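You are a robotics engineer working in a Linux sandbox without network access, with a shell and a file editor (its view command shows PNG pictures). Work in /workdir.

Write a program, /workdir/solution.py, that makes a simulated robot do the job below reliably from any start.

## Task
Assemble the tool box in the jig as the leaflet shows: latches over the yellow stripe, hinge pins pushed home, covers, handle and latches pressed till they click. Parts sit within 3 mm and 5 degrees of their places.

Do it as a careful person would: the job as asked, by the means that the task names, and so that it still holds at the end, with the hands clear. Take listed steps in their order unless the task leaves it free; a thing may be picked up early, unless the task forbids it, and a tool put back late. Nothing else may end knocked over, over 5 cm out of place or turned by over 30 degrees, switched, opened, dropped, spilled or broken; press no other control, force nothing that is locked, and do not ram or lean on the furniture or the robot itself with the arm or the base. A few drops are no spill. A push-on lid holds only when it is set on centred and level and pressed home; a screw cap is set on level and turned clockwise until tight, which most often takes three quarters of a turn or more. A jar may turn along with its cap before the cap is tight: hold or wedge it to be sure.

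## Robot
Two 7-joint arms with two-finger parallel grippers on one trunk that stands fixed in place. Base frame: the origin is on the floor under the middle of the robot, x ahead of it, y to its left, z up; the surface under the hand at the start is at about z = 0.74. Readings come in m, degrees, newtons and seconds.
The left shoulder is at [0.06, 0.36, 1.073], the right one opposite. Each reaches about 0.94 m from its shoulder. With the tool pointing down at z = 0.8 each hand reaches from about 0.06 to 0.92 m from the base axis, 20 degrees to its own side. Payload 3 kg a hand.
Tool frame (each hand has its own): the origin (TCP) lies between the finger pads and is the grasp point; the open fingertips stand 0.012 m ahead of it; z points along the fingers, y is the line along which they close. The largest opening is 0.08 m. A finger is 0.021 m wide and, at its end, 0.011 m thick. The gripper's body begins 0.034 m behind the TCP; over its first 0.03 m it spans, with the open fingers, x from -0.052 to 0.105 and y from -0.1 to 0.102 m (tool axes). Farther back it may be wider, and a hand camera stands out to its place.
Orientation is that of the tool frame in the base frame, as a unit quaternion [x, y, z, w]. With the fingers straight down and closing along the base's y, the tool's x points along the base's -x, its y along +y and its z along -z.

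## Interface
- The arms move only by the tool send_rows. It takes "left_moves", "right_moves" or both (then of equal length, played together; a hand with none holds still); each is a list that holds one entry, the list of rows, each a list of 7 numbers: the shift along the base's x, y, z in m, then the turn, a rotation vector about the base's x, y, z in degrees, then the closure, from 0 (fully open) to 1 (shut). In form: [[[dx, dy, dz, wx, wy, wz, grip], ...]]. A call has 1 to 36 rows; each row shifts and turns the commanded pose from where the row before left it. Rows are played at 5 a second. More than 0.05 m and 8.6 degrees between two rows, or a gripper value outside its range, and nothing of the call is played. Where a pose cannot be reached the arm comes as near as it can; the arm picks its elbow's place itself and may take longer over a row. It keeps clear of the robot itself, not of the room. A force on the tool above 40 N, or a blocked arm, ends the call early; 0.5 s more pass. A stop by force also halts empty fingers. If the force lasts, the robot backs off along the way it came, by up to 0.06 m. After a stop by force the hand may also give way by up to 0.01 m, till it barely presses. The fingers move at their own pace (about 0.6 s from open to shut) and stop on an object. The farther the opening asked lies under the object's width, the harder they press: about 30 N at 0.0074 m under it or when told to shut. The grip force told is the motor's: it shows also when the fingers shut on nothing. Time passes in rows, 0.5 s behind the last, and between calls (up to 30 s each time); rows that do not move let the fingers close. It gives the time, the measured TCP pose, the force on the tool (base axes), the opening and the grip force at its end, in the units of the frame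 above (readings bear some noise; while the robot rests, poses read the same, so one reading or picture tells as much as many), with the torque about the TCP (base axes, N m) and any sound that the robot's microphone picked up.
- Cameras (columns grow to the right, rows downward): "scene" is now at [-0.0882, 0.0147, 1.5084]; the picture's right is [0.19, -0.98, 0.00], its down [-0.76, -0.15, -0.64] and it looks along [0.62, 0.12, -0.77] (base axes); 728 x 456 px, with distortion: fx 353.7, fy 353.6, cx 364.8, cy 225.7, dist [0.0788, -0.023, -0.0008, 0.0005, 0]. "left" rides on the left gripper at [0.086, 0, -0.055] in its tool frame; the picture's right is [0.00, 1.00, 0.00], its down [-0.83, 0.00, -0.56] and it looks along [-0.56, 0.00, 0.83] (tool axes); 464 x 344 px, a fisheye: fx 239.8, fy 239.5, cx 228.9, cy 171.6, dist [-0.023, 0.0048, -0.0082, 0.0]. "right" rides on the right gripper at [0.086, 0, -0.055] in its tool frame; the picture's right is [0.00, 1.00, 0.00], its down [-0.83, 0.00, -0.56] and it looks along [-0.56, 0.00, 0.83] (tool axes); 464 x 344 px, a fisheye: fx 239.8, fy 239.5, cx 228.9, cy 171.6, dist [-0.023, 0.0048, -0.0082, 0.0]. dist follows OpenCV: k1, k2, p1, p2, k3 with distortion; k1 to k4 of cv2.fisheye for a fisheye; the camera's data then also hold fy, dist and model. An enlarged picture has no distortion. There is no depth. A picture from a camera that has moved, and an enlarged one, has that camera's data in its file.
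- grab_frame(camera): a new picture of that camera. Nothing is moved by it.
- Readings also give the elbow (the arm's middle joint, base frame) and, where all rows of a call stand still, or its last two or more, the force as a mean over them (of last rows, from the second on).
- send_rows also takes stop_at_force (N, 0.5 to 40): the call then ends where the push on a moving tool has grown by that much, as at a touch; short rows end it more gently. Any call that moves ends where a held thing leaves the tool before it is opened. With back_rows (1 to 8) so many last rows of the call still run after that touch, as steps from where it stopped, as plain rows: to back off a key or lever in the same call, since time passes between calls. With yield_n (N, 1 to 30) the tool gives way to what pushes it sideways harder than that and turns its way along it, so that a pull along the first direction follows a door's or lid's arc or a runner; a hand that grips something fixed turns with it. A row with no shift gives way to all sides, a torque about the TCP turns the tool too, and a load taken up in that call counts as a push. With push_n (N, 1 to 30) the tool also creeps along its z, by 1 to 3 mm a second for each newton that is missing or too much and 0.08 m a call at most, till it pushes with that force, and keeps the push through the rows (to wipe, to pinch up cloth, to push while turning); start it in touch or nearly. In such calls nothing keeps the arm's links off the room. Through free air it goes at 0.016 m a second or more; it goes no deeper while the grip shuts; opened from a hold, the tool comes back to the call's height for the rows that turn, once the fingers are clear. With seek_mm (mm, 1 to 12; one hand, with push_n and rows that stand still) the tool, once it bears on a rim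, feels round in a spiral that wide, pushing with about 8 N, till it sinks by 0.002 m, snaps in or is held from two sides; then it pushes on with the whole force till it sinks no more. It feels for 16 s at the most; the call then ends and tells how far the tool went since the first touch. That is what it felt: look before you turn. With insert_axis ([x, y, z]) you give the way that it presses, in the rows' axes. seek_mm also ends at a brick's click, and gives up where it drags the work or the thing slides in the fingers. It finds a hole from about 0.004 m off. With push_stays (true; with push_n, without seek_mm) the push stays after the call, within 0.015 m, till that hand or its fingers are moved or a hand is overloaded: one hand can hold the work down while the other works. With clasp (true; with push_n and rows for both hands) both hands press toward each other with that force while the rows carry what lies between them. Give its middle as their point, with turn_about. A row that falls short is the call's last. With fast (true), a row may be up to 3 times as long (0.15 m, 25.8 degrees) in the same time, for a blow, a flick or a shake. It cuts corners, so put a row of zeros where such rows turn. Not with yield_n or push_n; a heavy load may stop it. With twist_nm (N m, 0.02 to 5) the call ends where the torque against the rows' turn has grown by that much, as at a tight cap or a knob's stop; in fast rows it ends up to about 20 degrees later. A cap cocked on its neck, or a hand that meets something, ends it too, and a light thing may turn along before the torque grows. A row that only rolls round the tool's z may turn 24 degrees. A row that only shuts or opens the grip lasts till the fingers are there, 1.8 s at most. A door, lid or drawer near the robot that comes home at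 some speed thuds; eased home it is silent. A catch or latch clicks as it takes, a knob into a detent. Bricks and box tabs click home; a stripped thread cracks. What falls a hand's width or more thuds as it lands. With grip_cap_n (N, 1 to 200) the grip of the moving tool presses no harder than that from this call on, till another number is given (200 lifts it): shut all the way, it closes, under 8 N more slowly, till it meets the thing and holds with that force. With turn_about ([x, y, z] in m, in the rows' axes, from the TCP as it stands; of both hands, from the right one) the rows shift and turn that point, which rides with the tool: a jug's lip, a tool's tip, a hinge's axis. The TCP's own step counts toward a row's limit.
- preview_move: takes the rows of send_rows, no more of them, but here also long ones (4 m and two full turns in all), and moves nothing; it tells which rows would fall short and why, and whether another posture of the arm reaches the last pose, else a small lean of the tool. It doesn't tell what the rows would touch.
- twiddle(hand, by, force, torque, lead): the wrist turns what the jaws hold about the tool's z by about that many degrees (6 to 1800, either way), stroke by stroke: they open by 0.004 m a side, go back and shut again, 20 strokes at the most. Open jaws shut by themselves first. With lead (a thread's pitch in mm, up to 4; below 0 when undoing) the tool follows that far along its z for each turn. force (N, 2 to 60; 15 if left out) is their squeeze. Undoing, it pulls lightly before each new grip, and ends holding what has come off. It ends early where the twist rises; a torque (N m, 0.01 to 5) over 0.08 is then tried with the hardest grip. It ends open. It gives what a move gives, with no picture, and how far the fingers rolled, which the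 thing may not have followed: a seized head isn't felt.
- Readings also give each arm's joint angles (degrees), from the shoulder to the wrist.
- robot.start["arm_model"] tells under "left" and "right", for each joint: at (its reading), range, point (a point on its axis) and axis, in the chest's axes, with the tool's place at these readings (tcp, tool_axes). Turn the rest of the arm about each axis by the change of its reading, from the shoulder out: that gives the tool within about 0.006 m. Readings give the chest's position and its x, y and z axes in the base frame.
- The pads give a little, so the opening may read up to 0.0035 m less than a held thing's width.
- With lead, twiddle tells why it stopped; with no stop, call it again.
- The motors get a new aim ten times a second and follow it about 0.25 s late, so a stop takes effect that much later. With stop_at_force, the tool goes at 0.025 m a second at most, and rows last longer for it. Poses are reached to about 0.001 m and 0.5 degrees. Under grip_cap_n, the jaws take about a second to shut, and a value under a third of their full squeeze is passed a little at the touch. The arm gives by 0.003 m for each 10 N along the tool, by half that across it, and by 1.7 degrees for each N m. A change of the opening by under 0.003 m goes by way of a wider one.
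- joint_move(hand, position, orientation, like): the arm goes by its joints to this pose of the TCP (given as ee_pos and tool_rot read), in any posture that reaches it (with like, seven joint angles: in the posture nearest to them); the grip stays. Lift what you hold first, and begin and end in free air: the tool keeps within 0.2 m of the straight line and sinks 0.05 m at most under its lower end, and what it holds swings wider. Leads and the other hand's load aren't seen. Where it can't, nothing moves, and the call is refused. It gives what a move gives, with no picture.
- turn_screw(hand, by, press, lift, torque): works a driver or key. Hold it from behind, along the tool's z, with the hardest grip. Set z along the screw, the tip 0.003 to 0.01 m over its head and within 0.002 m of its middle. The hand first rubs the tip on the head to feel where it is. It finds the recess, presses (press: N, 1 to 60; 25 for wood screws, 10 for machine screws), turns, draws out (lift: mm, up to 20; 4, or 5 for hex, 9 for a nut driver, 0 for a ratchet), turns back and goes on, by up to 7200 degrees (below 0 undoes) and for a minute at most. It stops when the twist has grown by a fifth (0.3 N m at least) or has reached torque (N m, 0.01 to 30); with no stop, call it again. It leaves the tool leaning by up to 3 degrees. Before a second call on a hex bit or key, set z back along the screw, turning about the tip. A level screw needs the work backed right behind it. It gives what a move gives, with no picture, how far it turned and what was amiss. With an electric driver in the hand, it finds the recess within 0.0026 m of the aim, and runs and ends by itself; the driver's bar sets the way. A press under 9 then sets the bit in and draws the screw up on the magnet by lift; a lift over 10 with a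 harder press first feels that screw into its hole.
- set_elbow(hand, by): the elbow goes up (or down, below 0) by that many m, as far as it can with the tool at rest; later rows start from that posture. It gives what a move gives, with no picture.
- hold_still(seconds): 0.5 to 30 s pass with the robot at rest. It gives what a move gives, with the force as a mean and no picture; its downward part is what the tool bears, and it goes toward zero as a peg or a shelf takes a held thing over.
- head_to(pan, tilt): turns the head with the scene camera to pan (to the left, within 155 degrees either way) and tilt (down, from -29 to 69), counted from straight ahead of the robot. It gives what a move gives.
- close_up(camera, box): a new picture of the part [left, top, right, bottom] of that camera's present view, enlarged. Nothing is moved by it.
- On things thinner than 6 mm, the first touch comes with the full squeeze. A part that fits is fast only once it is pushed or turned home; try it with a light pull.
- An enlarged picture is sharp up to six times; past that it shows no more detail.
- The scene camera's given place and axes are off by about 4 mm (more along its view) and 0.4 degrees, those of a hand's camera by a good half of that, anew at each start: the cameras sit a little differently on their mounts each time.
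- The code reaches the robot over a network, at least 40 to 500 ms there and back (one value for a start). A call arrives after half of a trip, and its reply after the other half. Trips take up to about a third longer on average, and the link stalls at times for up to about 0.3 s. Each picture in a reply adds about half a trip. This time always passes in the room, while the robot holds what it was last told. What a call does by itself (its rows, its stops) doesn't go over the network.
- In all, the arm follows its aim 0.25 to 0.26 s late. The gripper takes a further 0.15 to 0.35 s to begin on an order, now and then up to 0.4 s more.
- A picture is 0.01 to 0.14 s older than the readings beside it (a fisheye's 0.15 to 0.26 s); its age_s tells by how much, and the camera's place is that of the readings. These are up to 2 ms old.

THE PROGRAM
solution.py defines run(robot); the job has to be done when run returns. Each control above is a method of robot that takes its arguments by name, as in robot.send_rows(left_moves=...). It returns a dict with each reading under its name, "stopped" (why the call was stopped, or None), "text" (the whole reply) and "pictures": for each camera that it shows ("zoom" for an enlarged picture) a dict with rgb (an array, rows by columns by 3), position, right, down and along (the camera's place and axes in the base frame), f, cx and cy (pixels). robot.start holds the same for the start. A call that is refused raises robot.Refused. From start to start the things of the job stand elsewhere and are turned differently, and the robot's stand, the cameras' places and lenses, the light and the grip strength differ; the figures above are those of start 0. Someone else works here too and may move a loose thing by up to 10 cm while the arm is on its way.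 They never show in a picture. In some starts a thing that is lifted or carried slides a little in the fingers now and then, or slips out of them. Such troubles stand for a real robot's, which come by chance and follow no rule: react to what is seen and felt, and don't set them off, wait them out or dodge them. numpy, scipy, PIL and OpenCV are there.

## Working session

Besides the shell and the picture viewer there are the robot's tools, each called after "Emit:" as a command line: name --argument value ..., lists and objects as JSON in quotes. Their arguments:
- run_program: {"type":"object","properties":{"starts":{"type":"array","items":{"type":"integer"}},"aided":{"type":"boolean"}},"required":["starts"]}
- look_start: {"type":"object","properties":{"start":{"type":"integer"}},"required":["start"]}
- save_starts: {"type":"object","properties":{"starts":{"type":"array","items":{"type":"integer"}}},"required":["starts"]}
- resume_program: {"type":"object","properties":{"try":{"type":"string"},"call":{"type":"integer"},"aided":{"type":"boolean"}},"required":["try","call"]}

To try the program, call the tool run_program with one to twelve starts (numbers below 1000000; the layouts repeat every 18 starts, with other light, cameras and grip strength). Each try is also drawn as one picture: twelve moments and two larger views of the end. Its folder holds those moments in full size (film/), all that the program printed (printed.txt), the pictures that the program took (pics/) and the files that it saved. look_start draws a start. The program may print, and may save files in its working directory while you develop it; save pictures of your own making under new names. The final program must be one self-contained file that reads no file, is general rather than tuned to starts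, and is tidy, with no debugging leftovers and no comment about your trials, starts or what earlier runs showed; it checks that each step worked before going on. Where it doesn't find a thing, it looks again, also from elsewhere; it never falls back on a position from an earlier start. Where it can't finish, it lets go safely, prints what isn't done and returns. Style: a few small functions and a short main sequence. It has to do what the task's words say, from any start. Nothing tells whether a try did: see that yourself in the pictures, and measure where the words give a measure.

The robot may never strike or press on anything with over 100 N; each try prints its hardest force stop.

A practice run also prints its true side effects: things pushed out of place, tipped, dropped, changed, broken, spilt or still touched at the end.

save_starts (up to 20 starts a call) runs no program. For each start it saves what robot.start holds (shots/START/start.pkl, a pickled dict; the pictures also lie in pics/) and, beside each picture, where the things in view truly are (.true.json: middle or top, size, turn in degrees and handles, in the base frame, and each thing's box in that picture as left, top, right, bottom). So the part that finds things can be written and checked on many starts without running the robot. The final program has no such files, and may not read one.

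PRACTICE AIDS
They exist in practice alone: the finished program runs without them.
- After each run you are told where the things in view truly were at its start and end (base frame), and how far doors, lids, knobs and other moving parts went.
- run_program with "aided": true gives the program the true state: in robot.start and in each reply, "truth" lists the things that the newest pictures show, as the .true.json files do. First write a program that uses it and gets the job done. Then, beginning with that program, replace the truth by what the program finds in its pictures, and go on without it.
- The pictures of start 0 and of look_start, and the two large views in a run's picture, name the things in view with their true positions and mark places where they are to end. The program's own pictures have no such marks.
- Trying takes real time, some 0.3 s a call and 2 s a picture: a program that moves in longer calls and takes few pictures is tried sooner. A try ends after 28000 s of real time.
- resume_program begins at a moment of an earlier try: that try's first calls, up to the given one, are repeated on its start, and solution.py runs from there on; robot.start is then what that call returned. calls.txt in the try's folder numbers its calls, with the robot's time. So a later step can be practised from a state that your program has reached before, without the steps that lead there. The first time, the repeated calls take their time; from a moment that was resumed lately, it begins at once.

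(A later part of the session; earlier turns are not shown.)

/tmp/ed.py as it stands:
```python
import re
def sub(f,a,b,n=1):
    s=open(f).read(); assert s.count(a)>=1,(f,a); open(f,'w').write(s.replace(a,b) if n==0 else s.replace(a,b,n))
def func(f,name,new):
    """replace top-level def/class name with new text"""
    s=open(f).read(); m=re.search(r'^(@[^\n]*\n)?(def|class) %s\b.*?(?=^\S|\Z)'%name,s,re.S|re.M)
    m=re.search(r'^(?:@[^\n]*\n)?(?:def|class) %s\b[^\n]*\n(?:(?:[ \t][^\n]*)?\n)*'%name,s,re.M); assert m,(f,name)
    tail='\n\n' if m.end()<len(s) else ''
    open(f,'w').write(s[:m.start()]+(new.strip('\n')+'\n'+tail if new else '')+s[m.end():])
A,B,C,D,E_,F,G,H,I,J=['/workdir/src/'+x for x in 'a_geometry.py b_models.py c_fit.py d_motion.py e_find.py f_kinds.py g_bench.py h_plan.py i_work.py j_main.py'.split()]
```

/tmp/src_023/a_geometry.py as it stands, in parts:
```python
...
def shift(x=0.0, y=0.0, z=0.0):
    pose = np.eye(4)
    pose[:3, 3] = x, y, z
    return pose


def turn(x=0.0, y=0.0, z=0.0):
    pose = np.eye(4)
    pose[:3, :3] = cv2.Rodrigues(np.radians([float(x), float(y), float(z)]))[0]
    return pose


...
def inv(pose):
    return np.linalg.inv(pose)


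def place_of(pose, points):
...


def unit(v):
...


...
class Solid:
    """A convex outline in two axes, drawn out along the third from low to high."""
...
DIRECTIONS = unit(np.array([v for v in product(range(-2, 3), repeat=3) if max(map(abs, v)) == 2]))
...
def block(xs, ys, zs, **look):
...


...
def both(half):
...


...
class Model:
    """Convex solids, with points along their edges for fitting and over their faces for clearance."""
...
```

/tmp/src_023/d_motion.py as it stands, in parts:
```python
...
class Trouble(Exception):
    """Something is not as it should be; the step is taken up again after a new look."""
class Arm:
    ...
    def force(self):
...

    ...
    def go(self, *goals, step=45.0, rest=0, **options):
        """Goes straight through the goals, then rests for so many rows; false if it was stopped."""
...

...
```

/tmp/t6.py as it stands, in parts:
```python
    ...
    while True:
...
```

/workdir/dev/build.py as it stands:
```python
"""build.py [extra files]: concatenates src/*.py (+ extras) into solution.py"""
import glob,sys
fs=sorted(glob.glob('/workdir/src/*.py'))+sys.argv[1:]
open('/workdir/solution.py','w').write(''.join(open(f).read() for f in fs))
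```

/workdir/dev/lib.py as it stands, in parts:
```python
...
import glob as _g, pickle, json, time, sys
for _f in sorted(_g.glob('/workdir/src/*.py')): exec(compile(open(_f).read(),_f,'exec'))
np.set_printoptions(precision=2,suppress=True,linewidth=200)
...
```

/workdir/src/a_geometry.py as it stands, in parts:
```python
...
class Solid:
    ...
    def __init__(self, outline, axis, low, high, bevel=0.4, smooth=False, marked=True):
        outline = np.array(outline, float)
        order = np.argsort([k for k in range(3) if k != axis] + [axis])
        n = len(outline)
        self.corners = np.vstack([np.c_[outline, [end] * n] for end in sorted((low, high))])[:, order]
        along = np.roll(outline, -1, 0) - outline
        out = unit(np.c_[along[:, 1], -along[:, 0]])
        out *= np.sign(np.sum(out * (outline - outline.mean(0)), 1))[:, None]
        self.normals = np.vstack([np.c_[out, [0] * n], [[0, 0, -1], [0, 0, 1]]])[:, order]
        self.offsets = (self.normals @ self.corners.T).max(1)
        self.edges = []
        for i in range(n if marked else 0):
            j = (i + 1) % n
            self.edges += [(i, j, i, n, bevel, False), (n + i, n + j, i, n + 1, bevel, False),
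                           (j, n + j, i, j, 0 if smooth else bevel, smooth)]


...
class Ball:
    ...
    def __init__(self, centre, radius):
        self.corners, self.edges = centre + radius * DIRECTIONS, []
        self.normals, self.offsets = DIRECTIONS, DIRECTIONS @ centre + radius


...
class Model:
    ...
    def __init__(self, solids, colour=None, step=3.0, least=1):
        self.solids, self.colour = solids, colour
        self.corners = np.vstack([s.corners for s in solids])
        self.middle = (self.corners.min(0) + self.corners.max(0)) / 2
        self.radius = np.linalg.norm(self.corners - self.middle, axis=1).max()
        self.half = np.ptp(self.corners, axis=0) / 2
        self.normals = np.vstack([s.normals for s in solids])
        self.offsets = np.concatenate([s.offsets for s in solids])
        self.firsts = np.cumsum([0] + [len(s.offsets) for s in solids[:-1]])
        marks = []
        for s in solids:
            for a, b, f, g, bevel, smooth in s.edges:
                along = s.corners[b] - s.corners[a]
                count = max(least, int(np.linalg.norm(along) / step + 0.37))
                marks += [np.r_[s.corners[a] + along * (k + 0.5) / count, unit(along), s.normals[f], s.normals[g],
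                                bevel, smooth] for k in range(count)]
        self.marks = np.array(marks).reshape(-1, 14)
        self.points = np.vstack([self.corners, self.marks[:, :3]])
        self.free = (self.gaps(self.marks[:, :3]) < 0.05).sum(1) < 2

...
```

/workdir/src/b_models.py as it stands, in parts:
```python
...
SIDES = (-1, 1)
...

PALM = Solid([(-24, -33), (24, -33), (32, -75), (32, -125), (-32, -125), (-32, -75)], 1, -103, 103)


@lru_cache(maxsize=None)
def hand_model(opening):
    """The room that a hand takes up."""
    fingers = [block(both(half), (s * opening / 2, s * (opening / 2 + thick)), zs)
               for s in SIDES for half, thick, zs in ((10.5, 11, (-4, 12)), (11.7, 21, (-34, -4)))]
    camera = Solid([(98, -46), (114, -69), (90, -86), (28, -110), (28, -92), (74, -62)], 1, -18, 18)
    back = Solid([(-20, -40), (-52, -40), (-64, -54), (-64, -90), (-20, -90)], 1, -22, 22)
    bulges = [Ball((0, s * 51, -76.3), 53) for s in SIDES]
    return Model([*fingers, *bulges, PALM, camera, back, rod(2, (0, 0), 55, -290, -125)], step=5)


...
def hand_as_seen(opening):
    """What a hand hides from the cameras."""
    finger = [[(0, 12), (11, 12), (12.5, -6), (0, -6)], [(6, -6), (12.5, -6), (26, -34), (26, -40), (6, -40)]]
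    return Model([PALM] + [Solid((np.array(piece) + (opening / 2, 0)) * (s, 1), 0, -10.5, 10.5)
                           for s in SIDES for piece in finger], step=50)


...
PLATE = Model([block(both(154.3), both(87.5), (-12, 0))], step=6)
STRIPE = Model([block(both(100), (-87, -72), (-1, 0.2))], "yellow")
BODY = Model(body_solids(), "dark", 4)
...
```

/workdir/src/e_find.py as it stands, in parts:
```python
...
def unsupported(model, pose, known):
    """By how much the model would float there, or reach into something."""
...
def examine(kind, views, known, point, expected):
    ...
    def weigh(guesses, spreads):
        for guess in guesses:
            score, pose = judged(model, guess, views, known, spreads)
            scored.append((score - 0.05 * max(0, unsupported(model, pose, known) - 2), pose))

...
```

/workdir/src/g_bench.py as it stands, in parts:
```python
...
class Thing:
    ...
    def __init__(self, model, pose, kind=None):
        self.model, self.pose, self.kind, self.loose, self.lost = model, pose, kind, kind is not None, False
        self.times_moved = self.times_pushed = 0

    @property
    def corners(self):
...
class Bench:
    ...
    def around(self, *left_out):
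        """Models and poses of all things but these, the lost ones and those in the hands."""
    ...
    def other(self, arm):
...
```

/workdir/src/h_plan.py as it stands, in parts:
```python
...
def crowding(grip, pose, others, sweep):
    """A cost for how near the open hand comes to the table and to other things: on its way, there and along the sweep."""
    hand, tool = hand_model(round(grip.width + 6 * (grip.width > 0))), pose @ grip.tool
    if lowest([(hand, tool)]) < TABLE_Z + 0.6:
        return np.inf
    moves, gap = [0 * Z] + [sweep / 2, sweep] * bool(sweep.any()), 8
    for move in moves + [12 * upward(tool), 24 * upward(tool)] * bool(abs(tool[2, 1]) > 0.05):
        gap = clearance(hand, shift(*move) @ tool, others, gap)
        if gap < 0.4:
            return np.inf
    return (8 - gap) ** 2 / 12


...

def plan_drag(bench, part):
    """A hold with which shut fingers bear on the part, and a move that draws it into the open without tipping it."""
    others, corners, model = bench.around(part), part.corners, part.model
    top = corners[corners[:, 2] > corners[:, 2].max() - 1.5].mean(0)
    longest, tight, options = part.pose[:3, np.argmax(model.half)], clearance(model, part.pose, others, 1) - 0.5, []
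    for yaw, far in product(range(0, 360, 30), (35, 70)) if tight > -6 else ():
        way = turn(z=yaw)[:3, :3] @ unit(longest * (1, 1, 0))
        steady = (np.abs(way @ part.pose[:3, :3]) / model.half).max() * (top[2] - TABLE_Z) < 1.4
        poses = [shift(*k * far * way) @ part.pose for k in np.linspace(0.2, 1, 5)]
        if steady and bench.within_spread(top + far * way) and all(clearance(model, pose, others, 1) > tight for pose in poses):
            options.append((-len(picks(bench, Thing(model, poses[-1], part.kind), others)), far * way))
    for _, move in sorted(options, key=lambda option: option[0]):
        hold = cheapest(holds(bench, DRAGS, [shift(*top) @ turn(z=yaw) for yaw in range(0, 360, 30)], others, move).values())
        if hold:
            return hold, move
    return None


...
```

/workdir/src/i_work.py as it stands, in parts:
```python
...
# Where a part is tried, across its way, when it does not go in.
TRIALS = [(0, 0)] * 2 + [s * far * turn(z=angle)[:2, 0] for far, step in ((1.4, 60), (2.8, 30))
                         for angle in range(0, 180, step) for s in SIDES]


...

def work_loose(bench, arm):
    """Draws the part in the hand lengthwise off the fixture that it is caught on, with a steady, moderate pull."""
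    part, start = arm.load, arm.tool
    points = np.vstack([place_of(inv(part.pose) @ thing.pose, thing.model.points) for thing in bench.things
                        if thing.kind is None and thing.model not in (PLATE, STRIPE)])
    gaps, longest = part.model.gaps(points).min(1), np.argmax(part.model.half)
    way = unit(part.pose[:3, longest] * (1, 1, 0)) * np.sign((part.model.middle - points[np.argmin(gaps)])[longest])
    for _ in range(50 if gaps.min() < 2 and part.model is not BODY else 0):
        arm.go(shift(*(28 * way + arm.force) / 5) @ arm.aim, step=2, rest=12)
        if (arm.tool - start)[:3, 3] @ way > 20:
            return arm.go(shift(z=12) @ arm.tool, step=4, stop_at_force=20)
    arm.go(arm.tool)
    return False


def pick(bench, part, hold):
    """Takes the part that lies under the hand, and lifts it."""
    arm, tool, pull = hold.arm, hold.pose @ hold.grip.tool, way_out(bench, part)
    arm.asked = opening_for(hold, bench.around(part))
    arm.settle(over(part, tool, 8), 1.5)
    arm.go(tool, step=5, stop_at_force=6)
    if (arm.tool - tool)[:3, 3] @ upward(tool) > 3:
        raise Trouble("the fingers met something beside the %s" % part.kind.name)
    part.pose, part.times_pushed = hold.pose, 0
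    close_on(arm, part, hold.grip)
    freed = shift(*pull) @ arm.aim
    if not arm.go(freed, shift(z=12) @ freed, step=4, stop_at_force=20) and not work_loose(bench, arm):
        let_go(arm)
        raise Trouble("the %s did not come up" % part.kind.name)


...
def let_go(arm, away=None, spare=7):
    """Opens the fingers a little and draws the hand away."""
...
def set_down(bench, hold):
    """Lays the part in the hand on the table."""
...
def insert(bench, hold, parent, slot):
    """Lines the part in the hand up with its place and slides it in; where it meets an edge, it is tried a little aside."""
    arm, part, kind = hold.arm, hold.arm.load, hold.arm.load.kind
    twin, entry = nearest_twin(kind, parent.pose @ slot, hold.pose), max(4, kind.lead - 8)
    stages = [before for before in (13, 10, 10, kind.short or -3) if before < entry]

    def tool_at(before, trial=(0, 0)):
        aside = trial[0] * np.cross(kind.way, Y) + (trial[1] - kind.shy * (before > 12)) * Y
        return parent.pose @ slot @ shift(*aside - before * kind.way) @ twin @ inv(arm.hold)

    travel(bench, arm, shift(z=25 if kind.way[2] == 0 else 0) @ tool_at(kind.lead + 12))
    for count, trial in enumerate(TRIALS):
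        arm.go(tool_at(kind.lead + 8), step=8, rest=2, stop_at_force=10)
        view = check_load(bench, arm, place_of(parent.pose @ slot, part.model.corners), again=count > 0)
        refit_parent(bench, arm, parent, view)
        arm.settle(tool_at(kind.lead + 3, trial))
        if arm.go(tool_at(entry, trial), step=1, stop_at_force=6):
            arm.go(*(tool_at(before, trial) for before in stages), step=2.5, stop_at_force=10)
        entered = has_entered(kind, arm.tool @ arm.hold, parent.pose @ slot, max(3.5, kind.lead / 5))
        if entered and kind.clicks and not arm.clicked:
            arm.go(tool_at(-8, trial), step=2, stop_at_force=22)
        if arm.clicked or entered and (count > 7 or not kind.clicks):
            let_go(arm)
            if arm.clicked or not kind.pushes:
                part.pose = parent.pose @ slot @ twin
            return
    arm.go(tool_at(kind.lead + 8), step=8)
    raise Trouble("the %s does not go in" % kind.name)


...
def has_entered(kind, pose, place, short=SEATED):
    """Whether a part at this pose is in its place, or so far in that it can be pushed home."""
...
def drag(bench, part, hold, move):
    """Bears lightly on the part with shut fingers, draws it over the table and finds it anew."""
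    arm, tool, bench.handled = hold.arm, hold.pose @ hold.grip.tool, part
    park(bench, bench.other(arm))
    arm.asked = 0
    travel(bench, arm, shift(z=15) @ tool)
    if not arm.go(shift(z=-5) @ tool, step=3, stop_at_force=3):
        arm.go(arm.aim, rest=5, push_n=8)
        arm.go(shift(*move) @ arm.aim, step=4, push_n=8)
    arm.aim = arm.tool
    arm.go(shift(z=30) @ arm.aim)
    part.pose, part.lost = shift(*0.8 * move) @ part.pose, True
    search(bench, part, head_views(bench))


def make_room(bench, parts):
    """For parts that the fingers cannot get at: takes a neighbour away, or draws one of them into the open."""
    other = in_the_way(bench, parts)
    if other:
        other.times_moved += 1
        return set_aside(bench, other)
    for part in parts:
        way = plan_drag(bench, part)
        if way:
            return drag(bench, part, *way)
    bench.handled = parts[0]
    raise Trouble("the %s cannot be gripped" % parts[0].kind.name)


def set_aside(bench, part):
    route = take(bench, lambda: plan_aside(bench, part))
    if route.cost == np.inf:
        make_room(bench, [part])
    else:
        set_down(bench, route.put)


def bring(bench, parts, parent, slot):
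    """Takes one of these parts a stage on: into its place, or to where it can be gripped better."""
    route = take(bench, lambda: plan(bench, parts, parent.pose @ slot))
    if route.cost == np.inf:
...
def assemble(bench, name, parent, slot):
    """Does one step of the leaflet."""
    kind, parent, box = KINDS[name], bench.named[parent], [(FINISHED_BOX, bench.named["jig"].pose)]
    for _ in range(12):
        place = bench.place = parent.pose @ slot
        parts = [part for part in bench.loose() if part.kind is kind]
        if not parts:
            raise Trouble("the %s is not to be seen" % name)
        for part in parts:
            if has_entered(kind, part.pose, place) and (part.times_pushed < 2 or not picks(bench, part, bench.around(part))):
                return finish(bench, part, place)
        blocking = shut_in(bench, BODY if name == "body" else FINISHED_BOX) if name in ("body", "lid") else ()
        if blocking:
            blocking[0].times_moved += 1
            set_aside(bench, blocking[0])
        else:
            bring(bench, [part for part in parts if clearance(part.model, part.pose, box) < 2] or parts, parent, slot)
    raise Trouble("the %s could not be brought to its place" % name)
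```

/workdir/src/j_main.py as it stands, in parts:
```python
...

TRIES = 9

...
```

View /workdir/pics/m.png

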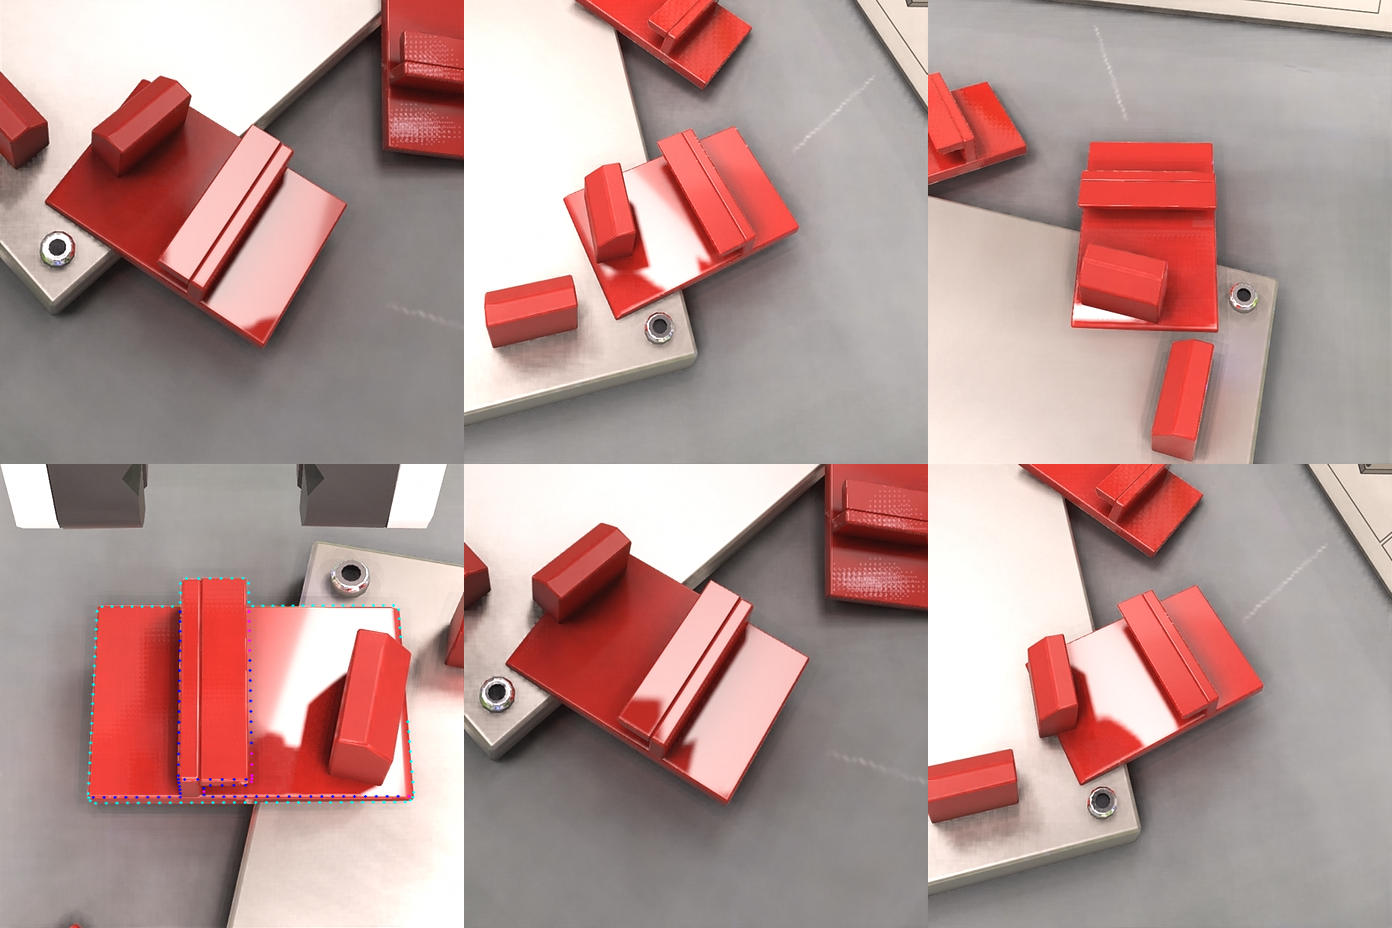

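```bash
cd /workdir && cp -r src /tmp/src_030 && cat > /tmp/e1.py <<'EOF'
exec(open('/workdir/dev/ed.py').read())
# points on unmarked solids
sub(A,'''        self.edges = []
        for i in range(n if marked else 0):''','''        self.points = np.linspace(*np.split(self.corners, 2), 2 if marked else 2 + int(abs(high - low) / 8)).reshape(-1, 3)
        self.edges = []
        for i in range(n if marked else 0):''')
sub(A,'''        self.corners, self.edges = centre + radius * DIRECTIONS, []
        self.normals, self.offsets = DIRECTIONS, DIRECTIONS @ centre + radius''','''        self.corners = self.points = centre + radius * DIRECTIONS
        self.normals, self.offsets, self.edges = DIRECTIONS, DIRECTIONS @ centre + radius, []''')
sub(A,'np.vstack([self.corners, self.marks[:, :3]])','np.vstack([s.points for s in solids] + [self.marks[:, :3]])')
# upside-down prior
sub(E_,'''            scored.append((score - 0.05 * max(0, unsupported(model, pose, known) - 2), pose))''',
'''            unlikely = 0.05 * max(0, unsupported(model, pose, known) - 2) + 0.12 * (pose[2, 2] < -0.9)
            scored.append((score - unlikely, pose))''')
# tight gaps
sub(H,'    return (8 - gap) ** 2 / 12\n','    return (8 - gap) ** 2 / 12 + 4 * max(0, 1.5 - gap)\n')
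# drag
sub(H,'''def plan_drag(bench, part):''','''def crown(part):
    """The middle of the part's highest face near its centre, where a finger can bear on it without tipping it."""
    reach = part.model.radius
    grid = part.middle + np.array(list(product(range(-12, 13, 3), range(-12, 13, 3), np.arange(-reach, reach))))
    inside = grid[part.model.gaps(place_of(inv(part.pose), grid)).min(1) < 0.5]
    return inside[inside[:, 2] > inside[:, 2].max() - 1.5].mean(0)


def plan_drag(bench, part):''')
sub(H,'''    others, corners, model = bench.around(part), part.corners, part.model
    top = corners[corners[:, 2] > corners[:, 2].max() - 1.5].mean(0)
''','''    others, top, model = bench.around(part), crown(part), part.model
''')
sub(I,'''    if not arm.go(shift(z=-5) @ tool, step=3, stop_at_force=3):
        arm.go(arm.aim, rest=5, push_n=8)
        arm.go(shift(*move) @ arm.aim, step=4, push_n=8)
    arm.aim = arm.tool
    arm.go(shift(z=30) @ arm.aim)
    part.pose, part.lost = shift(*0.8 * move) @ part.pose, True
''','''    arm.go(shift(z=-3) @ tool, step=3, stop_at_force=3)
    for _ in range(9):
        if arm.force[2] < 7:
            arm.go(shift(z=-1) @ arm.aim, rest=2)
    arm.go(shift(*move) @ arm.aim, step=4, stop_at_force=20)
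    arm.go(shift(z=30) @ arm.aim)
    part.pose, part.lost = shift(*0.7 * move) @ part.pose, True
''')
# caught parts
func(I,'work_loose','''
def work_loose(bench, arm):
    """Draws the part in the hand lengthwise off the fixture that it is caught on, with a steady, moderate pull."""
    part, start = arm.load, arm.tool
    points = np.vstack([place_of(inv(part.pose) @ thing.pose, thing.model.points) for thing in bench.things
                        if thing.kind is None and thing.model not in (PLATE, STRIPE)])
    gaps, longest = part.model.gaps(points).min(1), np.argmax(part.model.half)
    way = unit(part.pose[:3, longest] * (1, 1, 0)) * np.sign((part.model.middle - points[np.argmin(gaps)])[longest])
    for _ in range(50 if gaps.min() < 2 and part.model is not BODY else 0):
        if (arm.tool - start)[:3, 3] @ way < 20:
            arm.go(shift(*(26 * way + arm.force) / 5) @ arm.aim, step=2, rest=12)
    arm.go(arm.tool)
''')
sub(I,'''    freed = shift(*pull) @ arm.aim
    if not arm.go(freed, shift(z=12) @ freed, step=4, stop_at_force=20) and not work_loose(bench, arm):
        let_go(arm)
        raise Trouble("the %s did not come up" % part.kind.name)
''','''    for _ in range(2):
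        if part.caught:
            work_loose(bench, arm)
        freed = shift(*pull) @ arm.aim
        part.caught = not arm.go(freed, shift(z=12) @ freed, step=4, stop_at_force=20)
        if not part.caught:
            return
    let_go(arm)
    raise Trouble("the %s did not come up" % part.kind.name)
''')
sub(G,'        self.times_moved = self.times_pushed = 0\n','        self.times_moved, self.times_pushed, self.caught = 0, 0, False\n')
# times moved
sub(I,'''        other.times_moved += 1
''','')
sub(I,'''            blocking[0].times_moved += 1
''','')
sub(I,'''    else:
        set_down(bench, route.put)


def bring''','''    else:
        set_down(bench, route.put)
        part.times_moved += 1


def bring''')
sub(J,'TRIES = 9','TRIES = 14')
# trials
sub(I,'''TRIALS = [(0, 0)] * 2 + [s * far * turn(z=angle)[:2, 0] for far, step in ((1.4, 60), (2.8, 30))
                         for angle in range(0, 180, step) for s in SIDES]
''','''NEAR_TRIALS, FAR_TRIALS = ([(0, 0)] * first + [s * far * turn(z=angle)[:2, 0] for angle in range(0, 180, step) for s in SIDES]
                           for first, far, step in ((2, 1.4, 60), (1, 2.8, 30)))
''')
sub(I,'enumerate(TRIALS):','enumerate(NEAR_TRIALS + FAR_TRIALS):')
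sub(I,'''        entered = has_entered(kind, arm.tool @ arm.hold, parent.pose @ slot, max(3.5, kind.lead / 5))
''','''        lenient = count >= len(NEAR_TRIALS)
        entered = has_entered(kind, arm.tool @ arm.hold, parent.pose @ slot, kind.lead / (2 if lenient else 5))
''')
sub(I,'entered and (count > 7 or not kind.clicks)','entered and (lenient or not kind.clicks)')
EOF
python /tmp/e1.py && python /tmp/t6.py | grep "BODY\|LID" && cp dev/bench*.pkl /tmp/ && python dev/t.py 029_start18 029_start20 029_start24 029_start26 029_start28 029_start32 029_start33 029_start39
```

```text
   BODY [769.  -1. 797.] gap 5.8 solid 6 at tool [-29.  96. -28.] clear 4.5 final 4.6
   LID [768.  -0. 832.] gap 6.5 solid 6 at tool [-31.  96. -35.] clear 5.1 final 5.8
029_start18 22  LEAFL[178,-7] handl[-199,-206] RACK[-176,165] PIN_B[-183,60] RAIL[-205,-85]
029_start20 22  LEAFL[135,2] handl[-149,-50] RACK[-176,165] PIN_B[-183,60] RAIL[-212,-82]
029_start24 19  LEAFL[214,10] lid[3,0] handl[114,-204] RACK[-176,165] PIN_B[-184,59] RAIL[-208,-85] latch[4,1]
029_start26 23  LEAFL[173,-74] handl[-116,38] RACK[-176,165] PIN_B[-184,60] RAIL[-208,-84] latch[4,177]
029_start28 25  LEAFL[164,-100] handl[-126,-26] RACK[-177,165] PIN_B[-184,59] RAIL[-209,-85] latch[5,-11]
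029_start32 19  LEAFL[221,21] handl[-164,-96] RACK[-176,165] PIN_B[-184,59] RAIL[-208,-85] latch[14,0] latch[5,3]
029_start33 16  LEAFL[146,-85] handl[-163,-68] RACK[-176,165] PIN_B[-184,59] RAIL[-210,-83]
029_start39 17  LEAFL[178,42] handl[-251,27] RACK[-176,165] PIN_B[-183,60] RAIL[-208,-85]
```

```bash
cd /workdir && cp /tmp/bench*.pkl dev/ && cat > /tmp/e2.py <<'EOF'
exec(open('/workdir/dev/ed.py').read())
sub(B,'''PALM = Solid([(-24, -33), (24, -33), (32, -75), (32, -125), (-32, -125), (-32, -75)], 1, -103, 103)


''','')
sub(B,'''    return Model([*fingers, *bulges, PALM, camera''','''    palm = block(both(32), both(103), (-125, -33))
    return Model([*fingers, *bulges, palm, camera''')
sub(B,'''    return Model([PALM] + [Solid(np.array''' if 0 else '''    return Model([PALM] + [Solid(''','''    palm = Solid([(-24, -33), (24, -33), (32, -75), (32, -125), (-32, -125), (-32, -75)], 1, -103, 103)
    return Model([palm] + [Solid(''')
EOF
python /tmp/e2.py && python /tmp/t6.py | grep "BODY\|LID"; cat dev/p.py; python dev/p.py 0 14 8
```

```text
   BODY [769.  -1. 797.] gap -1.3 solid 6 at tool [-31.  96. -35.] clear -1.3 final -0.9
   LID [768.  -0. 832.] gap -0.9 solid 6 at tool [-31.  96. -35.] clear -0.9 final 5.8
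"""p.py [-m seed] N... : offline planner over layouts (with -m: one or two parts moved at random)"""
exec(open('/workdir/dev/lib.py').read())
def bench_of(n):
    b=Bench(Fake(n)); f='/workdir/dev/bench%d.pkl'
    if os.path.exists(f%n):
        for nm,p,k in pickle.load(open(f%n,'rb')): b.add(CUPS[nm] if nm in CUPS else globals()[nm],p,KINDS.get(k))
    else:
        T=truth(n); d=[t for t in T if t['name']=='divider']
        j=shift(round(d[0]['centre'][0]*1000+177),round(np.mean([t['centre'][1] for t in d])*1000-165),0)
        for nm,p,k in pickle.load(open(f%0,'rb')):
            if k in(None,'pin','divider'): b.add(globals()[nm],j@shift(-615,-100)@p,KINDS.get(k))
        c=0
        for t in sorted(T,key=lambda t:t['centre'][0]):
            k={'body':'body','lid':'lid','cup':'cup','holder':'holder','cover':'cover','latch':'latch'}.get(t['name'].split()[-1])
            if not k: continue
            if k=='cup': k=('yellow cup','red cup')[c//2]; c+=1
            K=KINDS[k]; p=turn(z=t['yaw'])@resting(K.model,K.rests)[0]
            b.add(K.model,shift(*np.array(t['centre'][:2])*1000-place_of(p,K.model.middle)[:2])@p,K)
    b.named['jig']=b.things[0]
    for t in b.things:
        if t.model is RAIL: t.pose[:2,3]=b.things[0].pose[:2,3]+(-210,-85)
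    for t in b.things:
        if t.model is LATCH and t.pose[2,3]<760:   # lift onto the base or the plate
            st=[(x.model,x.pose) for x in b.things if x.kind is None]; p0=t.pose; best=None
            for lift,ax,ang in sorted(product(np.arange(0,15,0.7),(0,1,2,3),np.arange(-30,31,2)),key=lambda q:q[0]+abs(q[2])*.001):
                m=t.middle; p=shift(*m+lift*Z)@turn(*ang*(p0[:3,:3]@unit(np.array([X,Z,X+Z,X-Z][ax]))))@shift(*-m)@p0
                if place_of(p,LATCH.corners)[:,2].min()>739.8 and clearance(LATCH,p,st,1)>-0.2: t.pose=p; break
    sp=place_of(inv(b.named['jig'].pose),np.vstack([t.corners for t in b.things]))[:,:2]; b.extent=np.array([sp.min(0),np.minimum(sp.max(0),(np.inf,200))])
    return b
def desc(h):
    t=h.pose@h.grip.tool; le=np.degrees(np.arccos(-t[2,2]))
    return '%s%.0f(%d,%d,%d)'%(h.arm.name[0],h.cost,np.linalg.norm(le),np.linalg.norm(h.arm.posture(t)[1]),h.arm.posture(t)[0][6]+45)
OUT=[]
def take(b,choose):
    r,part=choose()
    if r.cost<np.inf:
        r.pick.arm.load=part
        if r.stopover or r.cost>(14 if part.kind.name in('pin','latch') else 9):
            OUT.append(f'{part.kind.name[:3]}:{desc(r.pick)}'+('~' if r.meeting is not None else '>')+desc(r.put)+('@' if r.stopover else '')+'=%d'%r.cost)
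    return r
def _load(b):
    a=[a for a in b.arms if a.load][0]; p,a.load=a.load,None; return p
def set_down(b,h): _load(b).pose=h.pose
def hand_over(b,r): pass
def insert(b,h,parent,slot): _load(b).pose=parent.pose@slot
def drag(b,part,hold,move): OUT.append(f'DRAG {part.kind.name} {desc(hold)} {move[:2].round()}'); part.pose=shift(*.8*move)@part.pose
def finish(b,part,place):
    part.loose=False; b.named[part.kind.name]=part; K=part.kind
    if K.pushes:
        h=cheapest(holds(b,K.pushes,[place@t for t in K.twins],b.around(part)).values())
        if h is None or h.cost>5: OUT.append(K.name[:3]+' push:'+(desc(h) if h else 'NONE'))
def disturb(b,kind,rng):
    for p in [p for p in b.loose() if p.kind.name==kind and kind not in('pin','divider')]:
        for _ in range(200):
            q=shift(*turn(z=rng.uniform(0,360))[:2,0]*rng.uniform(30,100))@p.pose
            if b.within_spread(place_of(q,p.model.middle)) and clearance(p.model,q,b.around(p))>6: p.pose=q; break
if __name__=='__main__':
  A=sys.argv[1:]; seed=None
  if A[0]=='-m': seed=int(A[1]); A=A[2:]
  for n in map(int,A):
    b=bench_of(n); OUT.clear(); t0=time.time(); rng=np.random.default_rng([seed or 0,n]); done=set()
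    for name,par,slot in STEPS:
        if seed and name not in done: disturb(b,name,rng); done.add(name)
        if not [p for p in b.loose() if p.kind.name==name]: continue
        try: assemble(b,name,par,slot)
        except Trouble as e:
            ps=[p for p in b.loose() if p.kind.name==name]; h=b.handled or ps[0]
            OUT.append(f'**FAIL {name}: {e} {(h.middle-b.named["jig"].pose[:3,3]).round()} picks {len(picks(b,h,b.around(h)))} puts {len(puts(b,ps[0],b.named[par].pose@slot))}**')
            ps[0].pose=b.named[par].pose@slot; finish(b,ps[0],ps[0].pose)
    print(n,' '.join(OUT),'t=%d'%(time.time()-t0),flush=True)
0 pin:l9(10,333,101)>l6(0,552,-34)=14 hol:r4(16,465,57)>r9(15,657,70)=13 lat:r7(7,411,76)>r5(15,429,11)@=32 t=21
14 lat:r7(5,685,-134)>r2(36,642,87)@=25 han:l3(0,621,-1)>l1(0,578,-62)@=15 **FAIL lid: the latch cannot be gripped [114. -30.   2.] picks 0 puts 179** hol:r10(12,447,5)>r4(11,644,59)=13 **FAIL latch: the latch cannot be gripped [114. -30.   2.] picks 0 puts 15** **FAIL latch: the latch cannot be gripped [114. -30.   2.] picks 0 puts 14** t=28
8 han:r0(0,628,0)>r0(0,549,-35)@=16 lat:r5(0,629,-84)>r5(0,573,76)@=31 red:l0(12,547,38)>l1(11,434,-10)@=17 lid:r6(12,677,54)>r4(11,662,-108)=10 hol:r1(24,549,54)>r10(24,689,-85)=11 lat:r5(0,573,76)>r5(0,553,25)@=28 lat:r5(8,526,-99)>r5(0,539,26)@=28 t=29
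```

```bash
cd /workdir && mkdir -p /tmp/old/dev && sed "s#/workdir/src#/tmp/src_030#" dev/lib.py > /tmp/old/lib.py && sed "s#/workdir/dev/lib.py#/tmp/old/lib.py#" dev/p.py > /tmp/old/p.py && (python /tmp/old/p.py 0 14 8 1 2 3 4 5 6 > /tmp/old/o.txt &) ; python dev/p.py 1 2 3 4 5 6; sleep 75; echo; cat /tmp/old/o.txt
```

```text
1 bod:l10(24,703,92)>l2(24,582,-58)=12 pin:l6(10,458,84)>l8(10,666,-34)=14 pin:r3(30,624,122)>r11(30,680,-53)=14 pin push:r6(30,677,-53) han:r8(45,582,-85)~l2(36,638,119)=13 lat:l2(38,619,11)~r8(24,686,-23)=18 lat:l6(11,471,48)~r6(11,673,-6)=17 t=20
2 hol:r0(12,521,61)>r0(11,534,8)@=10 han:l4(0,495,11)>l1(0,600,-70)@=14 lat:r7(15,552,-43)>r5(15,654,-58)@=29 lat:l6(7,519,-86)>l5(15,577,-42)@=30 t=27
3 hol:r2(0,603,-4)>r0(0,579,-35)@=14 lat:r0(12,549,92)>r0(11,630,67)@=16 lid:r5(23,674,111)>r5(24,676,-41)=10 han:l0(12,471,6)>l0(11,562,76)@=10 t=23
4 han:l6(15,651,9)>l4(15,448,56)@=20 lat:l5(8,548,79)>l4(0,625,49)@=29 lat:l6(0,498,-42)>l4(0,559,0)@=29 t=28
5 han:l4(0,573,16)>l1(0,617,84)@=14 lat:r6(0,530,81)>r5(0,655,12)@=27 t=28
6 lat:r4(7,550,89)>r0(11,565,47)@=21 han:r7(15,565,-4)>r4(15,618,-43)@=21 hol:l5(15,635,90)>l8(15,638,100)=13 lat:l6(15,591,123)>l5(15,639,-24)@=29 t=28

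0 pin:l9(10,333,101)>l6(0,552,-34)=14 hol:r4(16,465,57)>r9(15,657,70)=13 lat:r7(7,411,76)>r5(15,429,11)@=32 t=18
14 lat:r7(5,685,-134)>r2(36,581,83)@=25 **FAIL lid: the latch cannot be gripped [114. -30.   2.] picks 0 puts 179** hol:r6(12,447,5)>r4(11,644,59)=9 han:r8(15,435,-65)>r4(15,601,-40)=12 **FAIL latch: the latch cannot be gripped [114. -30.   2.] picks 0 puts 17** **FAIL latch: the latch cannot be gripped [114. -30.   2.] picks 0 puts 16** t=20
8 han:r0(0,628,0)>r0(0,549,-35)@=16 lat:r5(0,629,-84)>r5(0,573,76)@=31 red:l2(36,644,39)>l13(36,693,-70)=15 lid:r6(12,677,54)>r4(11,662,-108)=10 hol:r1(24,549,54)>r10(24,689,-85)=11 lat:r5(0,573,76)>r5(0,556,-4)@=28 lat:r5(8,526,-99)>r5(0,556,-4)@=28 t=27
1 bod:l10(24,703,92)>l2(24,582,-58)=12 pin:l6(10,458,84)>l8(10,666,-34)=14 pin push:r6(30,677,-53) han:r8(45,582,-85)~l2(36,638,119)=13 lat:l2(38,619,11)~r8(24,686,-23)=18 lat:l6(11,471,48)~r4(11,626,-25)=15 t=18
2 hol:r0(12,521,61)>r0(11,534,8)@=10 han:l4(0,495,11)>l1(0,600,-70)@=14 lat:r7(15,552,-43)>r5(15,654,-58)@=29 lat:l6(7,519,-86)>l5(15,577,-42)@=30 t=34
3 hol:r2(0,603,-4)>r0(0,579,-35)@=14 lat:r0(12,549,92)>r0(11,630,67)@=16 lid:r5(23,674,111)>r5(24,676,-41)=10 han:l0(12,471,6)>l0(11,562,76)@=10 t=31
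4 han:l6(15,651,9)>l4(15,448,56)@=20 lat:l5(8,548,79)>l4(0,625,49)@=29 lat:l6(0,498,-42)>l4(0,559,0)@=29 t=27
5 han:l4(0,573,16)>l1(0,617,84)@=14 lat:l7(0,503,83)>l4(0,611,15)@=27 t=22
6 lat:r4(7,550,89)>r0(11,565,47)@=21 hol:l5(23,649,-80)>l5(24,647,-71)=9 han:r7(15,565,-4)>r4(15,554,-42)=11 lat:r11(45,460,71)~l7(36,575,124)=24 t=21
```

```bash
cd /workdir && python dev/build.py && python - <<'EOF'
import ast,re
s=open('/workdir/solution.py').read(); t=ast.parse(s)
names=[n.id for n in ast.walk(t) if isinstance(n,ast.Name) and isinstance(n.ctx,ast.Load)]+[n.attr for n in ast.walk(t) if isinstance(n,ast.Attribute) and isinstance(n.ctx,ast.Load)]
for n in ast.walk(t):
    if isinstance(n,(ast.FunctionDef,ast.ClassDef)) and n.name not in names: print('unused def',n.name)
    if isinstance(n,ast.Name) and isinstance(n.ctx,ast.Store) and n.id not in names: print('unused',n.id,n.lineno)
    if isinstance(n,ast.Attribute) and isinstance(n.ctx,ast.Store) and n.attr not in names: print('unused attr',n.attr)
    if isinstance(n,ast.FunctionDef):
        loads={x.id for x in ast.walk(n) if isinstance(x,ast.Name) and isinstance(x.ctx,ast.Load)}
        for x in ast.walk(n):
            if isinstance(x,ast.Name) and isinstance(x.ctx,ast.Store) and x.id not in loads and x.id!='_': print('unused local',n.name,x.id)
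            if isinstance(x,ast.arg) and x.arg not in loads and x.arg!='self': print('unused arg',n.name,x.arg)
L=s.split('\n'); print(len(L),[sum(len(l)>k for l in L) for k in (100,110,120,125,130)])
for i,l in enumerate(L):
    if len(l)>120: print(i+1,len(l),l.strip()[:60])
EOF
```

```text
unused local overlay middle
unused def run
unused def __init__
unused def __init__
unused def __init__
unused def __init__
unused def __init__
unused def __init__
unused def __init__
unused def __init__
unused def __init__
unused def __init__
unused def __init__
unused _ 1287
unused _ 1625
unused _ 1641
unused _ 1825
unused _ 1848
unused _ 1895
unused _ 589
unused _ 664
unused _ 863
unused _ 1190
unused _ 1250
unused _ 1250
unused _ 1253
unused _ 1313
unused _ 1469
unused _ 1505
unused _ 1548
unused _ 183
unused _ 357
unused _ 741
unused _ 741
unused _ 819
unused _ 1109
unused _ 1264
unused _ 1470
unused _ 1470
unused _ 1497
unused _ 1287
unused _ 1287
unused _ 935
unused _ 1189
1976 [232, 121, 45, 23, 7]
84 123 self.points = np.linspace(*np.split(self.corners, 2), 2 if m
125 126 solids[-1].edges = [(*edge[:4], foot if k == 3 else rim, Fal
198 125 for solid, points in ((other, place_of(relative, model.point
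274 121 + [block((x - 1.2, x + 1.2), both(11.3), (36.7, 50.6), bevel
656 126 reply = self.robot.joint_move(hand=self.name, position=list(
722 122 dense, radius = self.density(np.linalg.norm(self.view.ground
797 121 if len(tried) < 6 and score > max(0, guesses[0][0] - 0.3) an
835 122 if (fine or np.abs(up).max() > 0.99) and all(up @ twin[:3, :
837 132 tilts = [turn(*Rotation.align_vectors([Z, unit(Y + X)], [up,
885 127 poses = [best_of(overlay(evidence, swivelled(paint, pose, ya
925 124 """The pose of a part that lies anyhow near this point, perh
933 126 weigh([pose for pose in expected if np.linalg.norm(place_of(
985 124 return [shift(*model.middle) @ half_turn @ shift(*-model.mid
1016 130 ([(0, 0, 9), (0, 40, 9)], X, Z, 59), ([(0, 45, 1.5)], X, -Z,
1022 143 PIN_GRIPS = edge_grips((-1.5, 0, -6), 11, 0, (12, 24, 36)) +
1024 130 ([(44, 0, 33)], Y, -Z, 22), ([(45, -6, 15), (-45, -6, 15)], 
1026 123 ([(0, 1.2, -46)], X, -Y, 40), ([(0, 9, -35)], X, Y, 40), ([(
1032 128 Kind("lid", LID, wall_grips(13) + pinches([(s * 72.3, t * 30
1059 121 """A part (with its kind) or a fixture (without). A part is 
1101 126 return max([TABLE_Z + 105] + [thing.corners[:, 2].max() + 20
1137 123 """Poses between which the arm can swing: up, across and to 
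1139 128 return min(min(lowest(shapes(arm, tool)) - floor + 30, *(cle
1179 125 hidden = any(model.crossed(*place_of(inv(pose), [[point + 10
1204 126 for xs, ys in (((300, 1080), both(720)), ((300, 1050), (150,
1221 128 shots.append((bench.arms.index(arm), Edges(view, JIG, found.
1252 122 behind = Evidence(views[0], LEAFLET, []).guesses([bench.squa
1365 122 """A cost for how near the open hand comes to the table and 
1419 122 across = Rotation.align_vectors([-giver.side * Y], [given.to
1426 132 costs = giver.strain(poses @ given.tool) + bench.other(giver
1429 121 hands = [(hand_model(80), poses[k] @ grip.tool @ shift(z=bac
1436 130 return cheapest([Route(pick.cost + ends[key].cost, pick, end
1442 121 passes = [(pick.cost + put.cost + HAND_OVER_COST, pick, put)
1466 129 shape = cv2.fillConvexPoly(np.zeros((2 * reach + 1,) * 2, np
1468 128 costs = np.where(spare > 14, (45 - spare).clip(0) / 8, np.in
1524 165 if other is not part and near and other.times_moved < 3 and 
1546 128 if steady and bench.within_spread(top + far * way) and all(c
1549 125 hold = cheapest(holds(bench, DRAGS, [shift(*top) @ turn(z=ya
1561 134 gaps = {part: clearance(part.model, part.pose, box, 130) for
1571 126 NEAR_TRIALS, FAR_TRIALS = ([(0, 0)] * first + [s * far * tur
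1604 124 return min(spare / 2, clearance(hand_model(round(hold.grip.w
1703 148 found = fit(part.model, part.pose, [taker.look(part.corners)
1718 134 found = fit(parent.model, parent.pose, [view], (0.5, 0.5, 0.
1724 124 """Lines the part in the hand up with its place and slides i
1763 122 return -6 < left < short and np.linalg.norm(move + left * ki
1901 125 if has_entered(kind, part.pose, place) and (part.times_pushe
```

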